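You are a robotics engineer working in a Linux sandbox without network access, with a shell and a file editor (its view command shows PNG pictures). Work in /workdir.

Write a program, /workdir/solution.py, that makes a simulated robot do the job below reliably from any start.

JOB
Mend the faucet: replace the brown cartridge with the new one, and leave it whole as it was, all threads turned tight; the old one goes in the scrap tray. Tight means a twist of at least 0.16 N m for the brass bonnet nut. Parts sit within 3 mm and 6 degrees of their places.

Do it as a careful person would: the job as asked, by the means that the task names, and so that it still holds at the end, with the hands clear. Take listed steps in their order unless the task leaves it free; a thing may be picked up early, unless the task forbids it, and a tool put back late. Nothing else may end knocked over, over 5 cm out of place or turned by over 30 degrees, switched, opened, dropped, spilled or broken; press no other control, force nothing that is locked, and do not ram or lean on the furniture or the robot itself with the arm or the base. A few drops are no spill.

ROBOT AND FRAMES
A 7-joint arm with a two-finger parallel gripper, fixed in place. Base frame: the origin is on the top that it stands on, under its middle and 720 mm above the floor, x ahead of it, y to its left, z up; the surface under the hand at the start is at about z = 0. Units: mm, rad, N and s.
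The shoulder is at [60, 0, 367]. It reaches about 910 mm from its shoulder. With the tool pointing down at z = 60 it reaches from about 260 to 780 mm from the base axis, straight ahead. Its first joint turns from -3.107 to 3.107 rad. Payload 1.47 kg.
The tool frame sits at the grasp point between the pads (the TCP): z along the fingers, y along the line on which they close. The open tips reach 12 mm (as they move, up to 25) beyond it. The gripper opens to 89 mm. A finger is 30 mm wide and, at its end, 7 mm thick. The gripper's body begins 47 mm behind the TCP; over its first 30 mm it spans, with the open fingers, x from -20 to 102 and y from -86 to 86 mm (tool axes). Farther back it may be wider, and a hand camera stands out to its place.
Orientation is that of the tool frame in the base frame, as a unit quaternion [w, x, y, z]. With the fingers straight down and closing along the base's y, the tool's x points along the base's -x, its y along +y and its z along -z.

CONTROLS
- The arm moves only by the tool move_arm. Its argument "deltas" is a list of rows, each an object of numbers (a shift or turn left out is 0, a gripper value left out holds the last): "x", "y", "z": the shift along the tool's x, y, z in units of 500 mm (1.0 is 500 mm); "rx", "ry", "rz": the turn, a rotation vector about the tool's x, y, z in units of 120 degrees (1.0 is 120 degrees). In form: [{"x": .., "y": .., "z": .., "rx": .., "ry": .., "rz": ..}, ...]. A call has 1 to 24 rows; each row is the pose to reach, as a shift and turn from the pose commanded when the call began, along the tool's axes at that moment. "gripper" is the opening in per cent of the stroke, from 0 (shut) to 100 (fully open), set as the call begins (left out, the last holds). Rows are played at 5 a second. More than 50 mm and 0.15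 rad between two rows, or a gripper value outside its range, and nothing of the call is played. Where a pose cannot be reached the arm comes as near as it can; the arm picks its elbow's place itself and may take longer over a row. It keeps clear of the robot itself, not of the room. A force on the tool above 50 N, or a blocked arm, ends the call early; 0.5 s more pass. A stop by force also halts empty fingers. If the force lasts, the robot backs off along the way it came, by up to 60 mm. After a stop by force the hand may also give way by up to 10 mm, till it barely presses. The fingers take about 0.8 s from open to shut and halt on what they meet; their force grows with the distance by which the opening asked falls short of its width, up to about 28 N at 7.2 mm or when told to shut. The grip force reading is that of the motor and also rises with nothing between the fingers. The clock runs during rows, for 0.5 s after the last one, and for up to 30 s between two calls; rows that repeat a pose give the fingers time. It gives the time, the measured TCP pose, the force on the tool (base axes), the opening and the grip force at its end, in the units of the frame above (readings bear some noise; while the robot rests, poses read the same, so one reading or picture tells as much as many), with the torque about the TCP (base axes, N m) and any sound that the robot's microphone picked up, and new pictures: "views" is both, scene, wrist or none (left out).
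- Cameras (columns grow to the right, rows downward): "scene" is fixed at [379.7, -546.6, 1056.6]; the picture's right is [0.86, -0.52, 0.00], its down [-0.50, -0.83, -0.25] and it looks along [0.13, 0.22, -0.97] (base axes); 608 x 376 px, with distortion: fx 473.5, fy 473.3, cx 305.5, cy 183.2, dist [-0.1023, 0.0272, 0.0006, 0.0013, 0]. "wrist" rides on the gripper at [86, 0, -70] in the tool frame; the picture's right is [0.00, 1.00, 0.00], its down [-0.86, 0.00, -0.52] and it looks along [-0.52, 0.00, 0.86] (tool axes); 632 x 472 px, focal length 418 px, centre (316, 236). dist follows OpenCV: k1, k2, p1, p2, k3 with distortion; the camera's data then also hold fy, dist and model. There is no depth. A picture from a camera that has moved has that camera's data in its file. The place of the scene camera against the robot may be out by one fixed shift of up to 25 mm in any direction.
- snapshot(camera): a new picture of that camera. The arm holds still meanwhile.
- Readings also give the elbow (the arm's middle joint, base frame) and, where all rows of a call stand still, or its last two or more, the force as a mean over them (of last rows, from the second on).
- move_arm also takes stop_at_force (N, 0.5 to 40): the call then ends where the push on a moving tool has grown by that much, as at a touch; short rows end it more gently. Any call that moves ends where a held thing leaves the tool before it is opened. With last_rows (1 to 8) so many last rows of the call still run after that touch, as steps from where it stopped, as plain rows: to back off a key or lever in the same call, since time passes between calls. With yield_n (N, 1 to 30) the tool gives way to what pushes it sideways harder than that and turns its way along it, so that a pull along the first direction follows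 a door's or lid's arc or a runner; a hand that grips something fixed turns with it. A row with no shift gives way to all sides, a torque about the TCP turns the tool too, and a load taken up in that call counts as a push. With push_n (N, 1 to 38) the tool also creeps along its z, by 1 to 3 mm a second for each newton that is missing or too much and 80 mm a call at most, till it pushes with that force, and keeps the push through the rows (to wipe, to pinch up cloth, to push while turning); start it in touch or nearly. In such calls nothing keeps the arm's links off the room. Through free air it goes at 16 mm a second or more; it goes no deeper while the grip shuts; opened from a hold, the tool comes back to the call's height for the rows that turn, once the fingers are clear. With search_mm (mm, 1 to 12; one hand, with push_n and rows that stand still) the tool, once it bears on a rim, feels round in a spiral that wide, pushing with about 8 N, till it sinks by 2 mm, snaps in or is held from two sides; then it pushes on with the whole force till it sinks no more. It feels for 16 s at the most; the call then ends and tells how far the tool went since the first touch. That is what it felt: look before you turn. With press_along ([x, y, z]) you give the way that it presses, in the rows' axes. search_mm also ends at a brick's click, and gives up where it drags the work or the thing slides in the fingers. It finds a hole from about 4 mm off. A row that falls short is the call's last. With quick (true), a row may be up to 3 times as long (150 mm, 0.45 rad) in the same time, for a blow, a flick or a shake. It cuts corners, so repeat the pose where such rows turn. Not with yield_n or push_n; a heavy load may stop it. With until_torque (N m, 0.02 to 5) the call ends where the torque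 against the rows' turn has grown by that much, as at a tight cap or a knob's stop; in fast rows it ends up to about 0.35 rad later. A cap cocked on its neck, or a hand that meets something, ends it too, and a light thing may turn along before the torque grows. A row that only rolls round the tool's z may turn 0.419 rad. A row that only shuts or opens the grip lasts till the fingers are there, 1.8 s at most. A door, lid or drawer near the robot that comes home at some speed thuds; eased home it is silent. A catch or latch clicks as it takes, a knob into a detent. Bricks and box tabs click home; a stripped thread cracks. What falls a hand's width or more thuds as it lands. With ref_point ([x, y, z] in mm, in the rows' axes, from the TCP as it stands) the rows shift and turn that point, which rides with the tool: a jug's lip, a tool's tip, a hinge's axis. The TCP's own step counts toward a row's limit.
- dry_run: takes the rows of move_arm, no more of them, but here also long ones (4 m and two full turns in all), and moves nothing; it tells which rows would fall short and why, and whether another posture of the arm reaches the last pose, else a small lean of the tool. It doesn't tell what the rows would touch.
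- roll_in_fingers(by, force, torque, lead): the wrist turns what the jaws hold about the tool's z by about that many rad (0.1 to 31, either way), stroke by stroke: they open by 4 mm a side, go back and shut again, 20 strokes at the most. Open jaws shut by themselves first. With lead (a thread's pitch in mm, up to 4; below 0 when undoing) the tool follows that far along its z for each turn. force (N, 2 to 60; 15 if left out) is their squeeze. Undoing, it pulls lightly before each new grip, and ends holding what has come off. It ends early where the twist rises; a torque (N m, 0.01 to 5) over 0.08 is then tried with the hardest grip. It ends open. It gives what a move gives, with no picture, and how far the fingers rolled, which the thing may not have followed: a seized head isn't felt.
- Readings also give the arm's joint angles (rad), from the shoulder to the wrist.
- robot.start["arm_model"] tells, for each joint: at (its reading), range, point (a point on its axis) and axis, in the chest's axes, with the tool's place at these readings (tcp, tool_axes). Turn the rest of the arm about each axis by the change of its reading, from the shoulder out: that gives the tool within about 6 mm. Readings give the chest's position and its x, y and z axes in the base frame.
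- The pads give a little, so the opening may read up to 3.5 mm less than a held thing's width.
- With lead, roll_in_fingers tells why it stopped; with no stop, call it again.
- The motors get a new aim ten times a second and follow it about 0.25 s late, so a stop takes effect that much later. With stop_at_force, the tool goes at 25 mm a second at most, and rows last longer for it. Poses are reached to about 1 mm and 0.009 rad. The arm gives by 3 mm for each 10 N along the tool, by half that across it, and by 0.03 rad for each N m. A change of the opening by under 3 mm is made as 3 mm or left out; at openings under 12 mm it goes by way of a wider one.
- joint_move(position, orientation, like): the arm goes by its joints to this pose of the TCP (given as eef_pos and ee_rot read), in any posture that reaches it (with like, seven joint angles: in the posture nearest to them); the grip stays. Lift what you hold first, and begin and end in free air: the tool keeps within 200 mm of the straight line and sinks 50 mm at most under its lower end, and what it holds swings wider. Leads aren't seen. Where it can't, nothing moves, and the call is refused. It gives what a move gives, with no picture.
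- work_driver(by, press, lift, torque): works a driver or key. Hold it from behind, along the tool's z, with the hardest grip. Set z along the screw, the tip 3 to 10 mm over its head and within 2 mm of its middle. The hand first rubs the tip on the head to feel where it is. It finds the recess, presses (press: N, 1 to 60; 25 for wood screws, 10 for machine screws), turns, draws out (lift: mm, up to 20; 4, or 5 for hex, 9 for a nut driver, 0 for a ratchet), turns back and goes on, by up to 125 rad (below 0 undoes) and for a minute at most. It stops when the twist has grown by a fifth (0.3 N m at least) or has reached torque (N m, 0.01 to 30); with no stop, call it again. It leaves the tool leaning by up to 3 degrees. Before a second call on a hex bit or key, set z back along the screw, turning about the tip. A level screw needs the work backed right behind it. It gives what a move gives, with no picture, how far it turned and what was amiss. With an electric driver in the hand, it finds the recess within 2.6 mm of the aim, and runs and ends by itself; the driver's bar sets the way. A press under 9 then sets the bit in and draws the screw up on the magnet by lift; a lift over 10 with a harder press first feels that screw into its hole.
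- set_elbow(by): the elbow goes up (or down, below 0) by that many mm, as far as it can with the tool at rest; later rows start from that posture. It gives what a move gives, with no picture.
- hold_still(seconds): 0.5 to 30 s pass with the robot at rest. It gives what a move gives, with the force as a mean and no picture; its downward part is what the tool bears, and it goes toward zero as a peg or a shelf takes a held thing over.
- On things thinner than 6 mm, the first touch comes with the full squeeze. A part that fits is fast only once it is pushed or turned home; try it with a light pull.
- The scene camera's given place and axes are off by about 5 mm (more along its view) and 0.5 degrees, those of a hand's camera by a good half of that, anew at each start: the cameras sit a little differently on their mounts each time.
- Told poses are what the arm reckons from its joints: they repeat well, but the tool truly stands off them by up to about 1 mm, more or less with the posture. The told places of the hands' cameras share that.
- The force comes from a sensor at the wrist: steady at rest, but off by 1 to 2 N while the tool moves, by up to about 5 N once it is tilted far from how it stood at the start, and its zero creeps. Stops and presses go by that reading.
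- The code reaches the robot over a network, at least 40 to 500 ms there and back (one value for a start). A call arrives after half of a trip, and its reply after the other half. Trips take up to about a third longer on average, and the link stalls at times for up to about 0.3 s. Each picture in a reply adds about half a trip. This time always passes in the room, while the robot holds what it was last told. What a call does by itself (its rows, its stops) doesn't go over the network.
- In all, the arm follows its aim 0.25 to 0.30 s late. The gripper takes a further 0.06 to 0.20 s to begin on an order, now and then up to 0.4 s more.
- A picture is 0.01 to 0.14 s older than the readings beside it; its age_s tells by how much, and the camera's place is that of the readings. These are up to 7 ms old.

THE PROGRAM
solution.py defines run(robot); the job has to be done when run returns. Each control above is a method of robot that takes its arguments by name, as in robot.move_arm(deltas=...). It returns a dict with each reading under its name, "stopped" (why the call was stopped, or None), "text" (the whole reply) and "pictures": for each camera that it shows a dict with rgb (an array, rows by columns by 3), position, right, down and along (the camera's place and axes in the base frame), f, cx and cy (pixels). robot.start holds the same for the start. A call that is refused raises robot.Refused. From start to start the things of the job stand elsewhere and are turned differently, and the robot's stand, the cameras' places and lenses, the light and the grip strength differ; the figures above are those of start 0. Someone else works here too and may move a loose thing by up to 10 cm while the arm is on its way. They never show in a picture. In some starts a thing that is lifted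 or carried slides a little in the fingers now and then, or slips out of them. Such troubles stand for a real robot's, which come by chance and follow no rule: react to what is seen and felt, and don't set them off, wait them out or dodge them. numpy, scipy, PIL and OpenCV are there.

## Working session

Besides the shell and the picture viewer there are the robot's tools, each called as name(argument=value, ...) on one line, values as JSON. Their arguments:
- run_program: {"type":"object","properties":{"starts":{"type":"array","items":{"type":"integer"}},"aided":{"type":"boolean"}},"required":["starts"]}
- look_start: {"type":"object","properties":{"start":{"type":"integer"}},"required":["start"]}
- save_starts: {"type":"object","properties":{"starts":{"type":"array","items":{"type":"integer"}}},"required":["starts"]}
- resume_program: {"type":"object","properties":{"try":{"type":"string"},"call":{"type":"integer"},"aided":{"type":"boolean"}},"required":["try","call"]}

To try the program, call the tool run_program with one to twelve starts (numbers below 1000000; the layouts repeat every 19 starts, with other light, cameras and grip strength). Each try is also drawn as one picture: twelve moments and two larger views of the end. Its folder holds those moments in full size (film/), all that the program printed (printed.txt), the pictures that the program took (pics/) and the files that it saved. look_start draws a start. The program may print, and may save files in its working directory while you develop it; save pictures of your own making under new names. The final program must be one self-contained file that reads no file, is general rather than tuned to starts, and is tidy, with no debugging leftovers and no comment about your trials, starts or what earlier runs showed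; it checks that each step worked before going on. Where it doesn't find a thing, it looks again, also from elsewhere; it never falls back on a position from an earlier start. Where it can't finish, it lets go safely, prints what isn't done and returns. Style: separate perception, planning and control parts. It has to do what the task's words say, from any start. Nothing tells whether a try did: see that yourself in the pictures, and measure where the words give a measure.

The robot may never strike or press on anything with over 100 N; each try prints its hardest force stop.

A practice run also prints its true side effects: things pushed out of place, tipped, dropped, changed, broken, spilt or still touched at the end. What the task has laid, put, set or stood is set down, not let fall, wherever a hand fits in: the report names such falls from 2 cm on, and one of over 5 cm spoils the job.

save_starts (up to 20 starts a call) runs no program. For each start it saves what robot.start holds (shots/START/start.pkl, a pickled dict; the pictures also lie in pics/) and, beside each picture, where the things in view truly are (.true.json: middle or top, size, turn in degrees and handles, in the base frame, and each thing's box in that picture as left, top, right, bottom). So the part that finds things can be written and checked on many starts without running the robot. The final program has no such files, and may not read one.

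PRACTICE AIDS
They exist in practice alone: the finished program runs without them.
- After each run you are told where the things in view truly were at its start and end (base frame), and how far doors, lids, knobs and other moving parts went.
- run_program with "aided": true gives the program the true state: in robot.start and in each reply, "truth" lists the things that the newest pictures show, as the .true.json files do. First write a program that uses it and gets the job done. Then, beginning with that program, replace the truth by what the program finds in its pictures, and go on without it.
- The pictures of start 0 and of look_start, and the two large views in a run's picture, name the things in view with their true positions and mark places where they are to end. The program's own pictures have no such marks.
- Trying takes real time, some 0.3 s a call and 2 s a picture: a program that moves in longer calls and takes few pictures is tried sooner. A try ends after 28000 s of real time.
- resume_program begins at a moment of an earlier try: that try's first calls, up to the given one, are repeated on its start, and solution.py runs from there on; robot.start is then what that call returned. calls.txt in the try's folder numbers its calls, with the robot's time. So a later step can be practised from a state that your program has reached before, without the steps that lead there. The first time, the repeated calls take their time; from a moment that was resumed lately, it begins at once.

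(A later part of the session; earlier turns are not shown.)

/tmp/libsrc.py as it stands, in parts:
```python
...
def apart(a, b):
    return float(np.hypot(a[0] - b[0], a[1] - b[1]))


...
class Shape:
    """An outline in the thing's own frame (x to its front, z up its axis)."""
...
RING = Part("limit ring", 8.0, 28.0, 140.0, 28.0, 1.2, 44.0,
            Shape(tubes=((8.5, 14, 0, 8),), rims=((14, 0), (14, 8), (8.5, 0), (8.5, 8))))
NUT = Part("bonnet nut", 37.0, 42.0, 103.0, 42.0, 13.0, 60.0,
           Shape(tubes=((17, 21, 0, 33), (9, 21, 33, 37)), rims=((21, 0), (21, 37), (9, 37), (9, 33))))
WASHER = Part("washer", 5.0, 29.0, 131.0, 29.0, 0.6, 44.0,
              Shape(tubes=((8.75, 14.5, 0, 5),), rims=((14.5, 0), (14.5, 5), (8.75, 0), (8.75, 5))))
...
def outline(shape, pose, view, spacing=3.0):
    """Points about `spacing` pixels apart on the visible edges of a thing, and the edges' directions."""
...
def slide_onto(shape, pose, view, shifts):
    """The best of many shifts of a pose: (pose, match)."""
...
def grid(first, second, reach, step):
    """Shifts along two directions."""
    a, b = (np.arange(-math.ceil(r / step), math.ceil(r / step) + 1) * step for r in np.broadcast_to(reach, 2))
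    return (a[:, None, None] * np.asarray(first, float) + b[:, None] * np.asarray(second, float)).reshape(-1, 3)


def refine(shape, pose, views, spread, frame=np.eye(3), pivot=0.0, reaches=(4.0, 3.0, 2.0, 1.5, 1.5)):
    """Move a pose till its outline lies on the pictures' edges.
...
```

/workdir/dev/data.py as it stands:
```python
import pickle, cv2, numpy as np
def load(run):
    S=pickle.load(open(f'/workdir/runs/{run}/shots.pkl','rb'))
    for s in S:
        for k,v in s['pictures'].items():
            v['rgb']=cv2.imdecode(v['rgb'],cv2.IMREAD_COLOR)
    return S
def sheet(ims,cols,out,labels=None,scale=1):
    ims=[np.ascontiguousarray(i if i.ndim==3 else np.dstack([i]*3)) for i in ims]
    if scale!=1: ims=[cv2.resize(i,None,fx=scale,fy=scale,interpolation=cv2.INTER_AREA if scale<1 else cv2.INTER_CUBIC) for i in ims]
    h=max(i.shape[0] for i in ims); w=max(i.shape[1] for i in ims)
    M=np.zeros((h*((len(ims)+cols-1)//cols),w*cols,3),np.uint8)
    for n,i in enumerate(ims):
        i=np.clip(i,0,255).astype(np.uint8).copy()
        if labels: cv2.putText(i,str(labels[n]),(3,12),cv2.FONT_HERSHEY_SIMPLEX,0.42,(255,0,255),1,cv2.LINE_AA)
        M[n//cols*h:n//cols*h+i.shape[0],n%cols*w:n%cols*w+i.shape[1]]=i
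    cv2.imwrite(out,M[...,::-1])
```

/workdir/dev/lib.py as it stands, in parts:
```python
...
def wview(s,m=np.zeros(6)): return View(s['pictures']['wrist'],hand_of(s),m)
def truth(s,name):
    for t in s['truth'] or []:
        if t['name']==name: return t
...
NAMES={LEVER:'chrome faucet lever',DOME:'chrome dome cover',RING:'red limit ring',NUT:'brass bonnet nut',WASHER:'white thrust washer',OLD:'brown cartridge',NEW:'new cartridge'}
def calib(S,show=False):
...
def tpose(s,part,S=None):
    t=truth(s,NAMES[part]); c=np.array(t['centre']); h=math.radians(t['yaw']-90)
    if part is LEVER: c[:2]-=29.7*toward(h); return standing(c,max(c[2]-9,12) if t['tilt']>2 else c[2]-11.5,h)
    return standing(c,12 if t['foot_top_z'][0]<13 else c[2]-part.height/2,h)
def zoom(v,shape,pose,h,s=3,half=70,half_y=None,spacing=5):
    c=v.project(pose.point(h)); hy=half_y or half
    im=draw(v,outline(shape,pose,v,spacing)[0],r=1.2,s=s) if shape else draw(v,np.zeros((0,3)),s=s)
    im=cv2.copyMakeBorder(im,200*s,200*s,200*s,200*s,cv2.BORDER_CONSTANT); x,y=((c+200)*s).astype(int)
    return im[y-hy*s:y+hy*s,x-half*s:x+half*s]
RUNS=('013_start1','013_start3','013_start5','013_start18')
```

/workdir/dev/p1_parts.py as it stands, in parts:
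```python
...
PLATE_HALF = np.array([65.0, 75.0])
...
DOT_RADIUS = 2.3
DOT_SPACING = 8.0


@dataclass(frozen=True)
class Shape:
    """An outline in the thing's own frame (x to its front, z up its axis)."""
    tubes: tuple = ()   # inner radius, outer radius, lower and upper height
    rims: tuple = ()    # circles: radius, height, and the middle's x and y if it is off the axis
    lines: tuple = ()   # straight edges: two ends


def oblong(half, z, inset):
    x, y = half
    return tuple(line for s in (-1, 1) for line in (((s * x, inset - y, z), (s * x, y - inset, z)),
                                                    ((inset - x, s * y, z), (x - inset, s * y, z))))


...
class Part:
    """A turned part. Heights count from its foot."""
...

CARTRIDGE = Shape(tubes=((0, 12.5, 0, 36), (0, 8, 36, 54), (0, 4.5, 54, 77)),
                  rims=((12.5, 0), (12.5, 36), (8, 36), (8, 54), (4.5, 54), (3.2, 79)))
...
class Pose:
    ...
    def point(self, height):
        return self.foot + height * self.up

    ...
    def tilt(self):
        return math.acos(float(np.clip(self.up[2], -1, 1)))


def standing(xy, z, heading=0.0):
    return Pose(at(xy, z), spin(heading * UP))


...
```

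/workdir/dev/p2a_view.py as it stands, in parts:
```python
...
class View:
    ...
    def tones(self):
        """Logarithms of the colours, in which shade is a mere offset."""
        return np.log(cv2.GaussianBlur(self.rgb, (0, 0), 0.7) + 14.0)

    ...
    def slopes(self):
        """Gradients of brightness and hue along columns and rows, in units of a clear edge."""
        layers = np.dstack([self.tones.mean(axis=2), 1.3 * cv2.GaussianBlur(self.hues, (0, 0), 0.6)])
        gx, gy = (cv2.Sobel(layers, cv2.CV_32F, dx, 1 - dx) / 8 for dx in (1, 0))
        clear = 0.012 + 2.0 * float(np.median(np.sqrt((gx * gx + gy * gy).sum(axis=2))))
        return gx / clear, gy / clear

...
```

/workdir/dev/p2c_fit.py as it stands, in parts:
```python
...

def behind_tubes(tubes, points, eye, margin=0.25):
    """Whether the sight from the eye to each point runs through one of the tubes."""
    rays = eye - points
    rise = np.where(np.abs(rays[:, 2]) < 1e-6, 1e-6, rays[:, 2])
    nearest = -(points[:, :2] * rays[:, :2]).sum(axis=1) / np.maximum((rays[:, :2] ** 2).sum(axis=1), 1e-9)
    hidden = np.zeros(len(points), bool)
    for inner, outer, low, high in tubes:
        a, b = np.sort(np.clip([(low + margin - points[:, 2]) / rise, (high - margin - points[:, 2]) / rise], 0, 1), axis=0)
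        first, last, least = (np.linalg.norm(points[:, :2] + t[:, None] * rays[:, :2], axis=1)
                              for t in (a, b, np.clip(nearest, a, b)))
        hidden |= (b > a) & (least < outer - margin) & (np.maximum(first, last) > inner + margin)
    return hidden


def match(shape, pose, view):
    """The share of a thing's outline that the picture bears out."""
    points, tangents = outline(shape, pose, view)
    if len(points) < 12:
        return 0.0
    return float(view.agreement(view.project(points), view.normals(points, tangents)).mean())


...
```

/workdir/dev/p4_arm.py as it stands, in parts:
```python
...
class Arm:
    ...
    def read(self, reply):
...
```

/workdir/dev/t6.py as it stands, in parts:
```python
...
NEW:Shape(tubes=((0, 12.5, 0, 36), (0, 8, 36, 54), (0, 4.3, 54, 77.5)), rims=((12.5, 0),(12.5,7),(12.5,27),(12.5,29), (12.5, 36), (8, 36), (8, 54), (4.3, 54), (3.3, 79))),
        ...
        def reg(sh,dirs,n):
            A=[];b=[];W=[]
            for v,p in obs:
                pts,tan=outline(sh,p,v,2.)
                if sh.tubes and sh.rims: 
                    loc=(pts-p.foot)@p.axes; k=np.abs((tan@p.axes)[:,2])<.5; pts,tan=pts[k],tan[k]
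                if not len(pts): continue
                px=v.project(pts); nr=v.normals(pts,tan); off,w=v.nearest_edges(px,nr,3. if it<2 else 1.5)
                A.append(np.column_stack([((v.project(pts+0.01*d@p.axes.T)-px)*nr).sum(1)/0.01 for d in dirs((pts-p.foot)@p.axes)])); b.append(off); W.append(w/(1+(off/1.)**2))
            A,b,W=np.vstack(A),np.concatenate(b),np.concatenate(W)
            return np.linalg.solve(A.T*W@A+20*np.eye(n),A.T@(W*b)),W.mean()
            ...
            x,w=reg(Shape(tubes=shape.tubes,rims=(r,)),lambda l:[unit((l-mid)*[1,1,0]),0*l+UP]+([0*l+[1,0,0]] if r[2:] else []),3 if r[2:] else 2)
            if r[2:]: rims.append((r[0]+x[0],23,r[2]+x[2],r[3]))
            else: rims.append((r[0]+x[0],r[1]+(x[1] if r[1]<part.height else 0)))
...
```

```bash
cd /workdir/dev; for r in 1 3 5 18; do grep -E "^  touch -?[0-9]" ../runs/013_start$r/printed.txt | tr -d '\n'; echo; done; cat > t8.py <<'EOF'
from lib import *
SH={
RING:Shape(tubes=((8.5, 14, 0.5, 7.6),), rims=((14, 0.5), (14, 7.8), (8.4, 0.5), (8.6, 8))),
WASHER:Shape(tubes=((8.5, 14.5, 0.5, 4.6),), rims=((14.4, .3), (14.4, 4.9), (8.4, .6), (8.4, 4.6))),
NUT:Shape(tubes=((17, 21, 1, 36), (9, 20, 33, 37)), rims=((21, 1), (20.9, 36.1), (8.7, 37)))}
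for run in RUNS:
    S=load(run); m=calib(S); print(run)
    for part,shape in SH.items():
        out=[]
        for s in S:
            if s['tag'].endswith(part.name) and truth(s,NAMES[part]):
                v=wview(s,m); p=tpose(s,part); t=truth(s,NAMES[part])
                if abs(p.foot[2]-part.seat_z)<1.1: p.foot[2]=part.seat_z
                z=p.foot[2]
                q=slide_onto(shape,p,v,grid([1,0,0],[0,1,0],3,.4))[0]; q=refine(shape,q,[v],[3,3,3,0,0,0])
                out.append(f"{s['tag'][:3]}@{z:.0f} {q.foot[2]-z:.1f}")
        print('  ',part.name[:6],*out,sep=' | ')
EOF
python3 t8.py
```

```text
  touch 0.5  touch -0.4  touch -0.4  touch 1.6  touch -0.2  touch -0.1
  touch 0.7  touch -0.5  touch -0.4  touch -0.2  touch -0.2  touch 0.3  touch -0.2
  touch 0.2  touch -0.3  touch -0.5  touch 0.1  touch -0.3  touch -0.3  touch -0.2
  touch 0.4  touch -0.7  touch -0.8  touch 0.2  touch -0.6  touch -0.7  touch 7.0
013_start1
   | limit  | hov@140 -2.1 | gri@140 -1.0 | lif@194 -1.5 | car@27 -0.7 | put@12 0.4 | hov@12 0.6 | gri@12 -0.1 | bri@186 -2.1 | fit@140 -1.1
   | washer | hov@131 0.9 | gri@131 -1.1 | lif@194 -0.8 | car@26 -0.0 | put@12 0.3 | hov@12 0.4 | gri@12 -0.1 | bri@186 -1.0 | fit@131 2.8
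   | bonnet | hov@103 -1.3 | gri@103 0.4 | lif@194 -0.7 | car@26 -0.3 | put@12 0.2 | hov@12 0.2 | gri@12 0.3 | bri@186 -0.0 | fit@103 -1.3
013_start3
   | limit  | hov@140 -0.5 | gri@140 0.2 | lif@194 -1.0 | car@27 0.8 | put@12 2.1 | hov@12 2.0 | gri@12 1.9 | bri@186 -0.7 | fit@140 0.7
   | washer | hov@131 0.5 | gri@131 0.2 | lif@194 0.1 | car@28 0.8 | put@12 2.1 | hov@12 2.5 | gri@12 1.5 | bri@186 -0.5 | fit@131 1.6
   | bonnet | hov@103 -1.2 | gri@103 1.3 | lif@196 0.7 | car@28 0.7 | put@12 0.9 | hov@12 0.8 | gri@12 1.6 | bri@186 0.6 | fit@103 -0.9
013_start5
   | limit  | hov@140 -1.1 | gri@140 -1.0 | lif@194 -2.0 | car@27 -0.2 | put@12 0.4 | hov@12 0.8 | gri@12 -0.1 | bri@186 -2.1 | fit@140 -0.6
   | washer | hov@131 1.2 | gri@131 -1.5 | lif@194 -1.2 | car@28 -0.7 | put@12 0.2 | hov@12 0.2 | gri@12 0.3 | bri@186 -0.8 | fit@131 0.8
   | bonnet | hov@103 -1.1 | gri@103 0.1 | lif@194 -1.0 | car@26 0.2 | put@12 -0.2 | hov@12 -0.1 | gri@12 0.2 | bri@186 -0.8 | fit@103 -1.1
013_start18
   | limit  | hov@140 -2.5 | gri@140 -1.4 | lif@194 -1.5 | car@27 -0.9 | put@12 -0.9 | hov@12 -0.1 | gri@12 -0.8 | bri@186 -3.1 | fit@140 -2.1
   | washer | hov@131 0.7 | gri@131 -1.0 | lif@194 -1.6 | car@28 -1.7 | put@12 -0.8 | hov@12 -0.4 | gri@12 -1.4 | bri@186 -0.6 | fit@131 1.0
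   | bonnet | hov@103 -2.5 | gri@103 0.1 | lif@194 -1.0 | car@26 -0.8 | put@12 -1.5 | hov@12 -1.6 | gri@12 -0.9 | bri@186 -1.3 | fit@103 -2.3
```

```bash
cd /workdir/dev; python3 - <<'EOF'
s=open('p2a_view.py').read()
a=s.index('        layers = np.dstack([self.tones.mean'); b=s.index('        clear = 0.012')
s=s[:a]+'''        smooth = cv2.GaussianBlur(self.rgb, (0, 0), 0.7)
        grey = smooth.mean(axis=2)
        layers = np.dstack([grey, 1.5 * cv2.GaussianBlur(smooth[..., [0, 2]] - smooth[..., [1]], (0, 0), 0.6)])
        level = cv2.GaussianBlur(grey, (0, 0), 6.0)[..., None] + 25.0
        gx, gy = (cv2.Sobel(layers, cv2.CV_32F, dx, 1 - dx) / (8 * level) for dx in (1, 0))
'''+s[b:].replace('clear = 0.012','clear = 0.010')
open('p2a_view.py','w').write(s)
s=open('t6.py').read()
s=s.replace("            A,b,W=np.vstack(A)","            if not A: return np.zeros(n),0\n            A,b,W=np.vstack(A)")
s=s.replace("if r[2:]: rims.append","if part is NEW and r[1]<54.5 and r!=shape.rims[7]: x[0]=0\n            if r[2:]: rims.append")
s=s.replace("for v,p in obs:\n                pts,tan=outline(sh,p,v,2.)","for v,p in obs:\n                pts,tan=outline(dataclasses.replace(sh,tubes=tuple((a,b-.3,c+.3,d-.3) for a,b,c,d in sh.tubes)),p,v,2.)")
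open('t6.py','w').write(s)
EOF
python3 t6.py
```

```text
limit ring 12 [(14.02, 0.47), (13.86, 7.81), (8.5, 0.53), (8.68, 8.01)] [] [0.76 0.71 0.71 0.61]
   z free [ 0.1  0.1 -0.1  1.7  1.6  1.6  0.   0.3 -0.4 -1.1 -0.5 -1.2] [0.95 0.94 0.8  0.95 0.95 0.83 0.95 0.96 0.87 0.95 0.95 0.81]
washer 12 [(14.49, 0.47), (14.37, 4.88), (8.55, 0.63), (8.61, 5.02)] [] [0.71 0.74 0.68 0.63]
   z free [-0.1 -0.  -0.1  1.7  1.9  1.3 -0.2 -0.2  0.2 -1.2 -0.7 -1.5] [0.95 0.95 0.79 0.95 0.95 0.8  0.94 0.94 0.83 0.94 0.93 0.76]
bonnet nut 12 [(21.01, 0.82), (20.83, 36.11), (8.76, 37.0)] [] [0.63 0.68 0.82]
   z free [ 0.1  0.3  0.2  1.2  1.1 -0.5  0.2  0.2  0.2 -1.2 -1.2 -1. ] [0.96 0.96 0.93 0.95 0.95 0.74 0.94 0.94 0.9  0.93 0.93 0.77]
new cartridge 17 [(12.5, 0.43), (12.5, 8.29), (12.5, 27.48), (12.5, 30.18), (12.5, 35.6), (8.0, 35.45), (7.98, 54.88), (4.22, 53.71), (3.59, 79.0)] [] [0.68 0.62 0.67 0.62 0.57 0.   0.29 0.57 0.37]
   z free [-1.4 -1.3  3.8  0.4  3.3 -0.6  0.4  1.7 -1.3  1.1 -1.7  0.9 -1.3 -2.  -0.1 -2.8 -0.3] [0.78 0.73 0.83 0.74 0.84 0.75 0.78 0.71 0.62 0.74 0.75 0.73 0.82 0.66 0.83 0.73 0.81]
dome 12 [(25.06, 0.31), (24.21, 50.85), (6.81, 56.5)] [] [0.84 0.44 0.57]
   z free [-1.  -0.3 -0.7  0.8  1.   0.7  0.  -0.1 -0.3 -0.9 -0.9 -1.1] [0.82 0.87 0.66 0.88 0.87 0.7  0.83 0.84 0.74 0.8  0.8  0.55]
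lever 12 [(13.99, 23.0), (15.97, 20.75), (16.11, 1.51), (2.32, 23.0, 3.91, 4.0), (2.29, 23.0, 3.91, -4.0)] [[[20.0, 7.7, 21.0], [72.0, 7.6, 21.0]], [[20.0, -7.7, 21.0], [72.0, -7.7, 21.0]], [[74.9, -6.0, 21.0], [74.6, 6.0, 21.0]]] [0.72 0.52 0.46 0.88 0.88 0.85 0.76 0.38]
   z free [-0.3 -0.5  0.3  0.9  1.   1.3 -0.2 -0.  -0.3 -0.9 -0.5 -0.6] [0.8  0.8  0.74 0.8  0.81 0.66 0.85 0.83 0.74 0.81 0.82 0.7 ]
```

```bash
cd /workdir/dev; python3 - <<'EOF'
s=open('p1_parts.py').read()
a=s.index('CARTRIDGE = Shape'); b=s.index('@dataclass\nclass Pose')
s=s[:a]+'''CARTRIDGE = Shape(tubes=((0, 12.5, 0.4, 35.7), (0, 8, 35.7, 54), (0, 4.2, 54, 78.5)),
                  rims=((12.5, 0.4), (12.5, 8.3), (12.5, 27.5), (12.5, 30.2), (12.5, 35.7), (8, 54), (4.2, 54), (3.6, 79)))
LEVER = Part("lever", 23.0, 32.0, 160.0, 32.0, 2.5, 52.0,
             Shape(tubes=((0, 16, 1, 21), (0, 14, 21, 23)),
                   rims=((14, 23), (16, 20.8), (16, 1), (DOT_RADIUS, 23, *DOTS[0, :2]), (DOT_RADIUS, 23, *DOTS[1, :2])),
                   lines=(((20, 7.7, 21), (72, 7.7, 21)), ((20, -7.7, 21), (72, -7.7, 21)), ((75, -6, 21), (75, 6, 21)))))
DOME = Part("dome", 56.5, 50.0, 99.0, 50.0, 24.0, 70.0,
            Shape(tubes=((23, 25, 0.3, 49), (6.8, 19, 54, 56.5)), rims=((25, 0.3), (24.2, 50.9), (6.8, 56.5))))
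RING = Part("limit ring", 8.0, 28.0, 140.0, 28.0, 1.2, 44.0,
            Shape(tubes=((8.6, 14, 0.5, 7.7),), rims=((14, 0.5), (13.9, 7.8), (8.5, 0.5), (8.7, 8))))
NUT = Part("bonnet nut", 37.0, 42.0, 103.0, 42.0, 13.0, 60.0,
           Shape(tubes=((17, 21, 0.8, 36), (8.8, 20, 33, 37)), rims=((21, 0.8), (17, 0), (20.85, 36.1), (8.75, 37))))
WASHER = Part("washer", 5.0, 29.0, 131.0, 29.0, 0.6, 44.0,
              Shape(tubes=((8.6, 14.5, 0.5, 4.8),), rims=((14.5, 0.5), (14.4, 4.9), (8.55, 0.6), (8.6, 5))))
OLD = Part("old cartridge", 79.0, 25.0, 95.0, 25.0, 20.0, 44.0, CARTRIDGE)
NEW = Part("new cartridge", 79.0, 25.0, 95.0, 16.0, 37.0, 40.0, CARTRIDGE)
PLATE = Shape(lines=oblong(PLATE_HALF, 0.0, 8.0))


'''+s[b:]
s=s.replace('DOT_SPACING = 8.0\n','DOTS = np.array([[4.0, 4.0, 23.0], [4.0, -4.0, 23.0]])   # red and blue, in the lever\'s frame\n')
s=s.replace('''    lines: tuple = ()   # straight edges: two ends
''','''    lines: tuple = ()   # straight edges: two ends

    def above(self, z):
        return Shape(tuple((a, b, max(low, z), high) for a, b, low, high in self.tubes if high > z + 2),
                     tuple(rim for rim in self.rims if rim[1] > z), self.lines)
''')
open('p1_parts.py','w').write(s)
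s=open('p2b_bench.py').read().replace('DOT_SPACING','apart(*DOTS)'); open('p2b_bench.py','w').write(s)
s=open('p2c_fit.py').read().replace('margin=0.25','margin=0.35'); open('p2c_fit.py','w').write(s)
s=open('lib.py').read().replace("    return m\n","    calib.axis=marks[2:].mean(0); calib.dots=marks[:2]\n    return m\n"); open('lib.py','w').write(s)
EOF
cat > t9.py <<'EOF'
from lib import *
ims=[]
for run in RUNS:
    S=load(run); m=calib(S); h=math.radians(truth(S[0],'faucet body')['yaw']-90); A=standing(calib.axis,0,h); print(run,'dots',(calib.dots.mean(0)-A.foot)@A.axes)
    cut={'dome':63,'limit ring':53.5,'bonnet nut':46,'washer':42,'old cartridge':18,'new cartridge':18}
    for s in S:
        k,_,name=s['tag'].partition(' ')
        if name not in cut or apart(s['eef_pos'],A.foot)>8: continue
        part=[p for p in NAMES if p.name==name][0]; v=wview(s,m)
        p=standing(A.foot,36,h); p=refine(PLATE,p,[v],[3,3,.01,0,0,.01]); txt=f"{s['tag']:22} plate {((p.foot-A.foot)@A.axes)[:2]}"
        if k in('hover','fitted'):
            sh=CARTRIDGE.above(cut[name]); p=standing(A.foot,95,h)
            p,_=slide_onto(sh,p,v,grid([1,0,0],[0,1,0],5,.5)); p=refine(sh,p,[v],[3,3,.01,.02,.02,0],pivot=60)
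            txt+=f" neck {((p.point(54)-A.foot)@A.axes)[:2]} top {((p.point(79)-A.foot)@A.axes)[:2]} {match(sh,p,v):.2f}"
            if run in RUNS[:2]: ims.append(zoom(v,sh,p,55,2,60,80))
        if k in('hover','fitted','grip'):
            p=standing(A.foot,part.seat_z,h); sh=part.shape
            p,_=slide_onto(sh,p,v,grid([1,0,0],[0,1,0],3,.5)); p=refine(sh,p,[v],[3,3,.01,0,0,0])
            txt+=f" part {((p.foot-A.foot)@A.axes)[:2]} {match(sh,p,v):.2f}"
        else: continue
        if truth(s,NAMES[part]) and k=='fitted': t=truth(s,NAMES[part]); txt+=f" true {(np.array(t['centre'])-A.foot)@A.axes} {t['tilt']}"
        print(txt)
sheet(ims,8,'/tmp/a.png')
EOF
python3 t9.py
```

```text
013_start1 dots [  5.52   0.17 182.77]
hover dome             plate [-0.79  0.29] neck [-0.29 -0.17] top [-0.36 -0.21] 0.67 part [ 1.02 -0.18] 0.49
grip dome              plate [-0.28  0.3 ] part [ 0.82 -0.01] 0.43
hover limit ring       plate [ 1.18 -0.16] neck [-0.47 -0.34] top [-0.48 -0.49] 0.76 part [ 0.09 -0.18] 0.75
grip limit ring        plate [-0.43  0.12] part [ 0.76 -0.36] 0.49
hover bonnet nut       plate [-0.36 -0.09] neck [-0.2  -0.36] top [-0.17 -0.42] 0.70 part [ 0.43 -0.13] 0.74
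grip bonnet nut        plate [-0.52  0.14] part [0.28 0.08] 0.71
hover washer           plate [1.33 0.18] neck [-0.63 -0.08] top [-0.48 -0.19] 0.61 part [-0.8  -0.17] 0.41
grip washer            plate [-0.66  0.02] part [-0.62 -0.43] 0.37
hover old cartridge    plate [1.3  0.02] neck [-0.92 -0.09] top [-0.85 -0.14] 0.66 part [-0.97 -0.05] 0.66
grip old cartridge     plate [-0.44  0.13] part [-1.14 -0.31] 0.52
fitted new cartridge   plate [-0.44  0.1 ] neck [1.73 0.61] top [1.97 0.86] 0.73 part [1.6  0.37] 0.69 true [  2.55   1.12 135.  ] 4
fitted washer          plate [-0.48  0.23] neck [ 3.45 -1.44] top [ 3.34 -2.03] 0.73 part [ 2.58 -1.53] 0.40 true [  2.14  -0.83 134.  ] 3
fitted bonnet nut      plate [-0.18 -0.21] neck [ 0.25 -0.79] top [ 0.22 -0.97] 0.78 part [-0.09 -0.12] 0.74 true [ -0.59   0.77 122.  ] 0
fitted limit ring      plate [ 1.26 -0.15] neck [-0.39 -0.68] top [-0.08 -0.85] 0.81 part [ 0.63 -0.09] 0.66 true [  0.39   0.56 144.  ] 0
fitted dome            plate [1.46 0.13] neck [ 0.64 -0.69] top [ 0.52 -0.68] 0.86 part [-1.04  0.31] 0.61 true [ -0.59   0.77 129.  ] 0
fitted dome            plate [1.27 0.14] neck [ 0.43 -0.57] top [ 0.31 -0.61] 0.82 part [-0.21  0.15] 0.46 true [ -0.59   0.77 127.  ] 0
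013_start3 dots [  5.4    0.13 182.87]
hover dome             plate [-0.02  0.03] neck [-0.11  0.35] top [-0.19  0.36] 0.73 part [-0.58 -0.17] 0.49
grip dome              plate [0.42 0.24] part [-0.52  0.21] 0.30
hover limit ring       plate [-0.17  0.25] neck [-0.43  0.8 ] top [-0.28  0.74] 0.78 part [0.16 0.36] 0.75
grip limit ring        plate [-0.09  0.06] part [-0.12  0.34] 0.49
hover bonnet nut       plate [-0.21 -0.07] neck [-0.5  0.3] top [-0.42  0.4 ] 0.68 part [0.18 0.08] 0.72
grip bonnet nut        plate [1.12 0.14] part [0.35 0.29] 0.71
hover washer           plate [-0.42  0.07] neck [-2.13  0.32] top [-1.13  0.47] 0.58 part [0.07 0.25] 0.48
grip washer            plate [0.13 0.  ] part [-0.17  0.08] 0.36
hover old cartridge    plate [-0.14 -0.03] neck [-0.32  0.25] top [-0.32  0.36] 0.63 part [-0.34  0.3 ] 0.63
grip old cartridge     plate [ 0.15 -0.15] part [-1.5  -0.01] 0.53
fitted new cartridge   plate [ 0.51 -1.02] neck [-0.   -0.11] top [-0.19  0.14] 0.73 part [ 0.1  -0.17] 0.71 true [ -0.87  -0.6  135.  ] 1
fitted washer          plate [ 0.71 -0.61] neck [-1.87 -0.51] top [-1.51 -0.4 ] 0.69 part [-1.44 -1.16] 0.44 true [ -1.68  -1.18 133.  ] 0
fitted bonnet nut      plate [-0.48  0.43] neck [-2.89  0.41] top [-2.78  0.55] 0.75 part [-2.55  0.45] 0.74 true [ -2.86   0.43 122.  ] 0
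fitted limit ring      plate [-0.78  0.06] neck [-2.68 -1.05] top [-2.18 -1.38] 0.82 part [-1.95 -1.29] 0.66 true [ -1.68  -1.18 144.  ] 0
fitted dome            plate [-0.47  0.25] neck [-1.4  -0.85] top [-1.39 -0.93] 0.57 part [-2.61  0.46] 0.36 true [ -0.06  -0.01 149.  ] 6
fitted dome            plate [-0.37  0.45] neck [-1.31 -0.16] top [-1.36 -0.22] 0.78 part [-1.69  0.66] 0.51 true [ -2.86   0.43 129.  ] 0
013_start5 dots [  5.65   0.11 182.8 ]
hover dome             plate [-0.34 -0.2 ] neck [ 0.07 -0.98] top [-0.   -0.93] 0.77 part [-0.04 -0.04] 0.53
grip dome              plate [-0.14 -0.01] part [0.38 0.29] 0.40
hover limit ring       plate [ 1.3  -0.18] neck [-0.54 -0.66] top [-0.53 -0.79] 0.72 part [-0.02 -0.02] 0.68
grip limit ring        plate [-0.5  -0.08] part [ 0.29 -0.19] 0.51
hover bonnet nut       plate [-0.4  -0.34] neck [-0.02 -0.89] top [-0.13 -0.99] 0.71 part [ 0.32 -0.1 ] 0.71
grip bonnet nut        plate [-0.29 -0.37] part [0.52 0.07] 0.73
hover washer           plate [-0.37 -0.29] neck [-0.31 -0.76] top [-0.15 -0.88] 0.62 part [ 0.49 -0.64] 0.44
grip washer            plate [-0.52 -0.09] part [-0.58 -0.63] 0.30
hover old cartridge    plate [-0.53 -0.43] neck [-0.63 -0.77] top [-0.42 -0.95] 0.64 part [-0.86 -0.63] 0.63
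grip old cartridge     plate [-0.24  0.06] part [-1.   -0.47] 0.46
fitted new cartridge   plate [-0.39 -0.38] neck [0.14 0.64] top [0.52 0.81] 0.77 part [1.18 0.57] 0.74 true [  0.65  -0.16 135.  ] 0
fitted washer          plate [-0.72 -0.34] neck [-0.38 -0.13] top [-0.02 -0.29] 0.66 part [-0.26 -0.37] 0.47 true [  0.32  -1.1  134.  ] 1
fitted bonnet nut      plate [-0.48 -0.28] neck [ 0.16 -0.17] top [ 0.09 -0.3 ] 0.73 part [0.05 0.01] 0.73 true [  0.32  -1.1  122.  ] 0
fitted limit ring      plate [-0.62 -0.41] neck [-0.2  -0.39] top [ 0.06 -0.64] 0.81 part [ 0.12 -0.89] 0.69 true [  0.32  -1.1  144.  ] 0
fitted dome            plate [-0.48 -0.24] neck [ 0.46 -0.44] top [ 0.38 -0.46] 0.81 part [-1.78 -0.31] 0.53 true [  0.32  -1.1  129.  ] 0
fitted dome            plate [-0.41 -0.19] neck [ 0.63 -0.36] top [ 0.57 -0.39] 0.72 part [ 0.38 -0.02] 0.47 true [  0.32  -1.1  127.  ] 0
013_start18 dots [  6.34   0.33 183.14]
hover dome             plate [-0.02  0.04] neck [0.62 0.36] top [0.51 0.38] 0.70 part [ 1.6  -0.22] 0.50
grip dome              plate [-0.39 -0.74] part [-0.06  0.27] 0.29
hover limit ring       plate [-0.34  0.03] neck [-0.03  0.59] top [0.14 0.56] 0.79 part [0.61 0.52] 0.74
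grip limit ring        plate [-0.09 -0.54] part [1.24 0.27] 0.53
hover bonnet nut       plate [-0.19 -0.01] neck [1.   0.42] top [0.56 0.53] 0.74 part [0.74 0.36] 0.77
grip bonnet nut        plate [-0.18 -0.65] part [1.27 0.36] 0.65
hover washer           plate [-0.17  0.16] neck [-0.17  0.45] top [0.05 0.48] 0.62 part [0.46 0.63] 0.47
grip washer            plate [ 0.07 -0.16] part [1.   1.12] 0.32
hover old cartridge    plate [0.05 0.16] neck [-0.    0.41] top [0.34 0.6 ] 0.65 part [-0.12  0.43] 0.62
grip old cartridge     plate [-0.03 -0.27] part [-0.01  1.12] 0.46
fitted new cartridge   plate [ 0.6  -0.17] neck [ 1.29 -0.3 ] top [ 0.76 -0.43] 0.72 part [ 1.62 -0.17] 0.71 true [  2.02   0.1  135.  ] 2
fitted washer          plate [0.02 0.01] neck [0.27 3.51] top [0.83 4.46] 0.64 part [0.57 2.77] 0.34 true [  0.65   2.96 134.  ] 3
fitted bonnet nut      plate [-0.48  0.35] neck [0.51 0.51] top [0.48 0.6 ] 0.75 part [0.25 0.33] 0.73 true [  0.6    0.13 122.  ] 0
fitted limit ring      plate [-0.32  0.3 ] neck [0.74 0.39] top [0.9  0.43] 0.81 part [ 1.22 -0.  ] 0.68 true [  0.6    0.13 144.  ] 0
fitted dome            plate [-0.41  0.32] neck [1.3 0.6] top [1.26 0.57] 0.72 part [0.89 0.44] 0.50 true [  0.6    0.13 129.  ] 0
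fitted dome            plate [1.3  0.36] neck [1.08 0.59] top [1.03 0.54] 0.72 part [0.74 0.35] 0.48 true [  0.6    0.13 127.  ] 0
```

```bash
cd /workdir/dev; for r in 1 3 5 18; do echo "== $r"; sed -n '/^new cartridge room/,$p' ../runs/013_start$r/printed.txt | grep -E "room|pre |touch \[|search|fitted" | tr -s ' ' | tr -d '\n' | sed 's/ room [0-9-]* lean [0-9.]*/:/g; s/\(True)\|False)\)/\n/g' | cut -c1-220; done; grep -E "roll_in" ../runs/013_start1/log.txt | cut -c1-520
```

```text
== 1
new cartridge: pre [-0.3 -0.3 19.9] touch [-0.2 -0.8 12.3] fitted ([213.0, -274.0, 135.0], 67.0, 4, [95.0, 176.0], 
washer: pre [ 0.5 0.3 47.4] touch [ 0.8 -0.3 40.8] search [-1.4 -2.9 0.9] stopped in row 10: it sank and bears again, or is held from two sides; the commanded pose is now the measured one fitted ([211.0, -274.0, 134.0], 
bonnet nut: pre [-0.4 0.2 74.9] touch [ 0.2 0.1 13.2] search [ 0.3 -0.8 3.8] None fitted ([212.0, -271.0, 122.0], -128.0, 0, [103.0, 140.0], 
limit ring: pre [-0.2 0.2 37.9] touch [ 0.1 -0.2 0.3] fitted ([212.0, -272.0, 144.0], 12.0, 0, [140.0, 148.0], 
dome: pre [ 0.4 0.7 78.9] touch [ 0.2 -0.3 1.4] fitted ([212.0, -271.0, 129.0], 12.0, 0, [100.0, 157.0], 
 fitted ([212.0, -271.0, 127.0], 12.0, 0, [99.0, 156.0], 
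lever: pre [-0.6 0.7 18.5] touch [-0.4 0.2 12.9] search [-1.3 -1.5 1.7] stopped in row 10: it sank and bears again, or is held from two sides; the commanded pose is now the measured one fitted ([217.0, -302.0, 169.0], 12
== 3
new cartridge: pre [ 0.5 0. 20. ] touch [ 0.2 0.8 14.2] search [0.9 1.9 5.7] None fitted ([149.0, -485.0, 135.0], 39.0, 1, [95.0, 174.0], 
washer: pre [-0. -0.7 46.9] touch [ 0.2 -0.2 17.1] search [ 0.5 2.4 -0.6] None fitted ([149.0, -484.0, 133.0], -37.0, 0, [131.0, 136.0], 
bonnet nut: pre [-0.3 0.1 74.2] touch [-0.2 0.3 11.3] search [0.9 1. 3.2] None fitted ([151.0, -484.0, 122.0], -32.0, 0, [103.0, 140.0], 
limit ring: pre [-0.3 -0.3 37.7] touch [ 0.5 -0.2 9.6] search [0. 2.5 3.1] stopped in row 10: it sank and bears again, or is held from two sides; the commanded pose is now the measured one fitted ([149.0, -484.0, 144.0],
dome: pre [-0. 0.4 79.1] touch [-0. 0.4 40.3] search [ 0.5 0.9 22.6] stopped in row 10: it sank and bears again, or is held from two sides; the commanded pose is now the measured one fitted ([149.0, -486.0, 149.0], -35.0
 fitted ([151.0, -484.0, 129.0], -32.0, 0, [100.0, 157.0], 
lever: pre [ 0. -0.4 18. ] touch [ 0.4 -0. 13.3] search [-0.3 4. 1.5] stopped in row 10: it sank and bears again, or is held from two sides; the commanded pose is now the measured one fitted ([131.0, -506.0, 170.0], -38.
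== 5
new cartridge: pre [ 0.1 0.2 20.4] touch [ 0.5 -0.6 11.7] fitted ([44.0, -471.0, 135.0], -143.0, 0, [95.0, 174.0], 
washer: pre [ 0.4 0.9 46.3] touch [ 0.1 -0.1 -0.3] fitted ([44.0, -470.0, 134.0], -63.0, 1, [131.0, 136.0], 
bonnet nut: pre [ 0.6 -0.3 74.8] touch [-0.1 -0.7 4.6] fitted ([44.0, -470.0, 122.0], 25.0, 0, [103.0, 140.0], 
limit ring: pre [ 0.1 0.6 37.9] touch [0.4 0.2 0.6] fitted ([44.0, -470.0, 144.0], -71.0, 0, [140.0, 148.0], 
dome: pre [-0.5 0.3 79.1] touch [ 0.3 -0.3 1.2] fitted ([44.0, -470.0, 129.0], -71.0, 0, [100.0, 157.0], 
 fitted ([44.0, -470.0, 127.0], -71.0, 0, [99.0, 156.0], 
lever: pre [-0.3 0. 18. ] touch [ 0.2 -1. 0.1] fitted ([15.0, -480.0, 170.0], -72.0, 3, [156.0, 184.0], 
== 18
new cartridge: pre [-0.1 -0.4 20.4] touch [ 0.8 0.4 11.8] fitted ([312.0, 205.0, 135.0], -170.0, 2, [95.0, 175.0], 
washer: pre [-0.1 -0.4 47.1] touch [ 0. -0.2 18.8] search [-2. 2.1 2.6] stopped in row 10: it sank and bears again, or is held from two sides; the commanded pose is now the measured one fitted ([309.0, 206.0, 134.0], 154
bonnet nut: pre [ 0. -0.4 75.1] touch [ 0.5 -0.8 14. ] search [-0.3 -0.2 6.5] stopped in row 10: it sank and bears again, or is held from two sides; the commanded pose is now the measured one fitted ([311.0, 204.0, 122.0
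limit ring: pre [ 0.8 -0.1 38.5] touch [ 0.7 -0.1 0.4] fitted ([311.0, 204.0, 144.0], 148.0, 0, [140.0, 148.0], 
dome: pre [ 0.4 -0.1 79.9] touch [0.5 0.3 1.2] fitted ([311.0, 204.0, 129.0], 136.0, 0, [100.0, 157.0], 
 fitted ([311.0, 204.0, 127.0], 135.0, 0, [99.0, 156.0], 
lever: pre [ 0.1 0.4 18.3] touch [0.6 0.8 0.6] fitted ([332.0, 225.0, 170.0], 136.0, 4, [155.0, 184.0], 
40 unscrew roll_in_fingers {'by': -30, 'force': 30, 'lead': -1.5} t167.5 p[212.4, -271.7, 144.9] F[0.0, -0.3, -1.0] M[0.05, 0.0, 0.0] w63.2 g0.1 q[-0.696, -0.14, -0.389, 2.813, -0.131, 0.457, -2.566] ['fingers rolled: -15.551', 'strokes: 7']
41 unscrew roll_in_fingers {'by': -30, 'force': 30, 'lead': -1.5} t185.7 p[212.5, -271.3, 151.0] F[0.1, -0.2, -1.4] M[0.05, 0.04, 0.0] w42.1 g26.5 q[-0.574, -0.176, -0.52, 2.808, -0.202, 0.492, -2.688] ['fingers rolled: -3.316', 'strokes: 2', 'stopped: it has come off its thread and is still held']
108 fit bonnet nut roll_in_fingers {'by': 31, 'force': 30, 'lead': 1.5, 'torque': 0.25} t418.7 p[211.8, -271.0, 139.3] F[0.1, 0.1, -0.9] M[-0.01, 0.02, 0.01] w62.1 g0.2 q[-0.916, -0.108, -0.152, 2.812, -0.04, 0.442, 2.77] ['fingers rolled: 18.151', 'strokes: 7']
109 fit bonnet nut roll_in_fingers {'by': 31, 'force': 30, 'lead': 1.5, 'torque': 0.25} t441.6 p[212.0, -271.0, 139.5] F[-0.4, 0.1, -0.6] M[0.0, -0.05, 0.01] w62.1 g0.1 q[-0.674, -0.113, -0.407, 2.806, -0.108, 0.452, 0.237] ['fingers rolled: 0.349', 'strokes: 2', 'stopped: the twist at the wrist rose to the torque asked for']
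```

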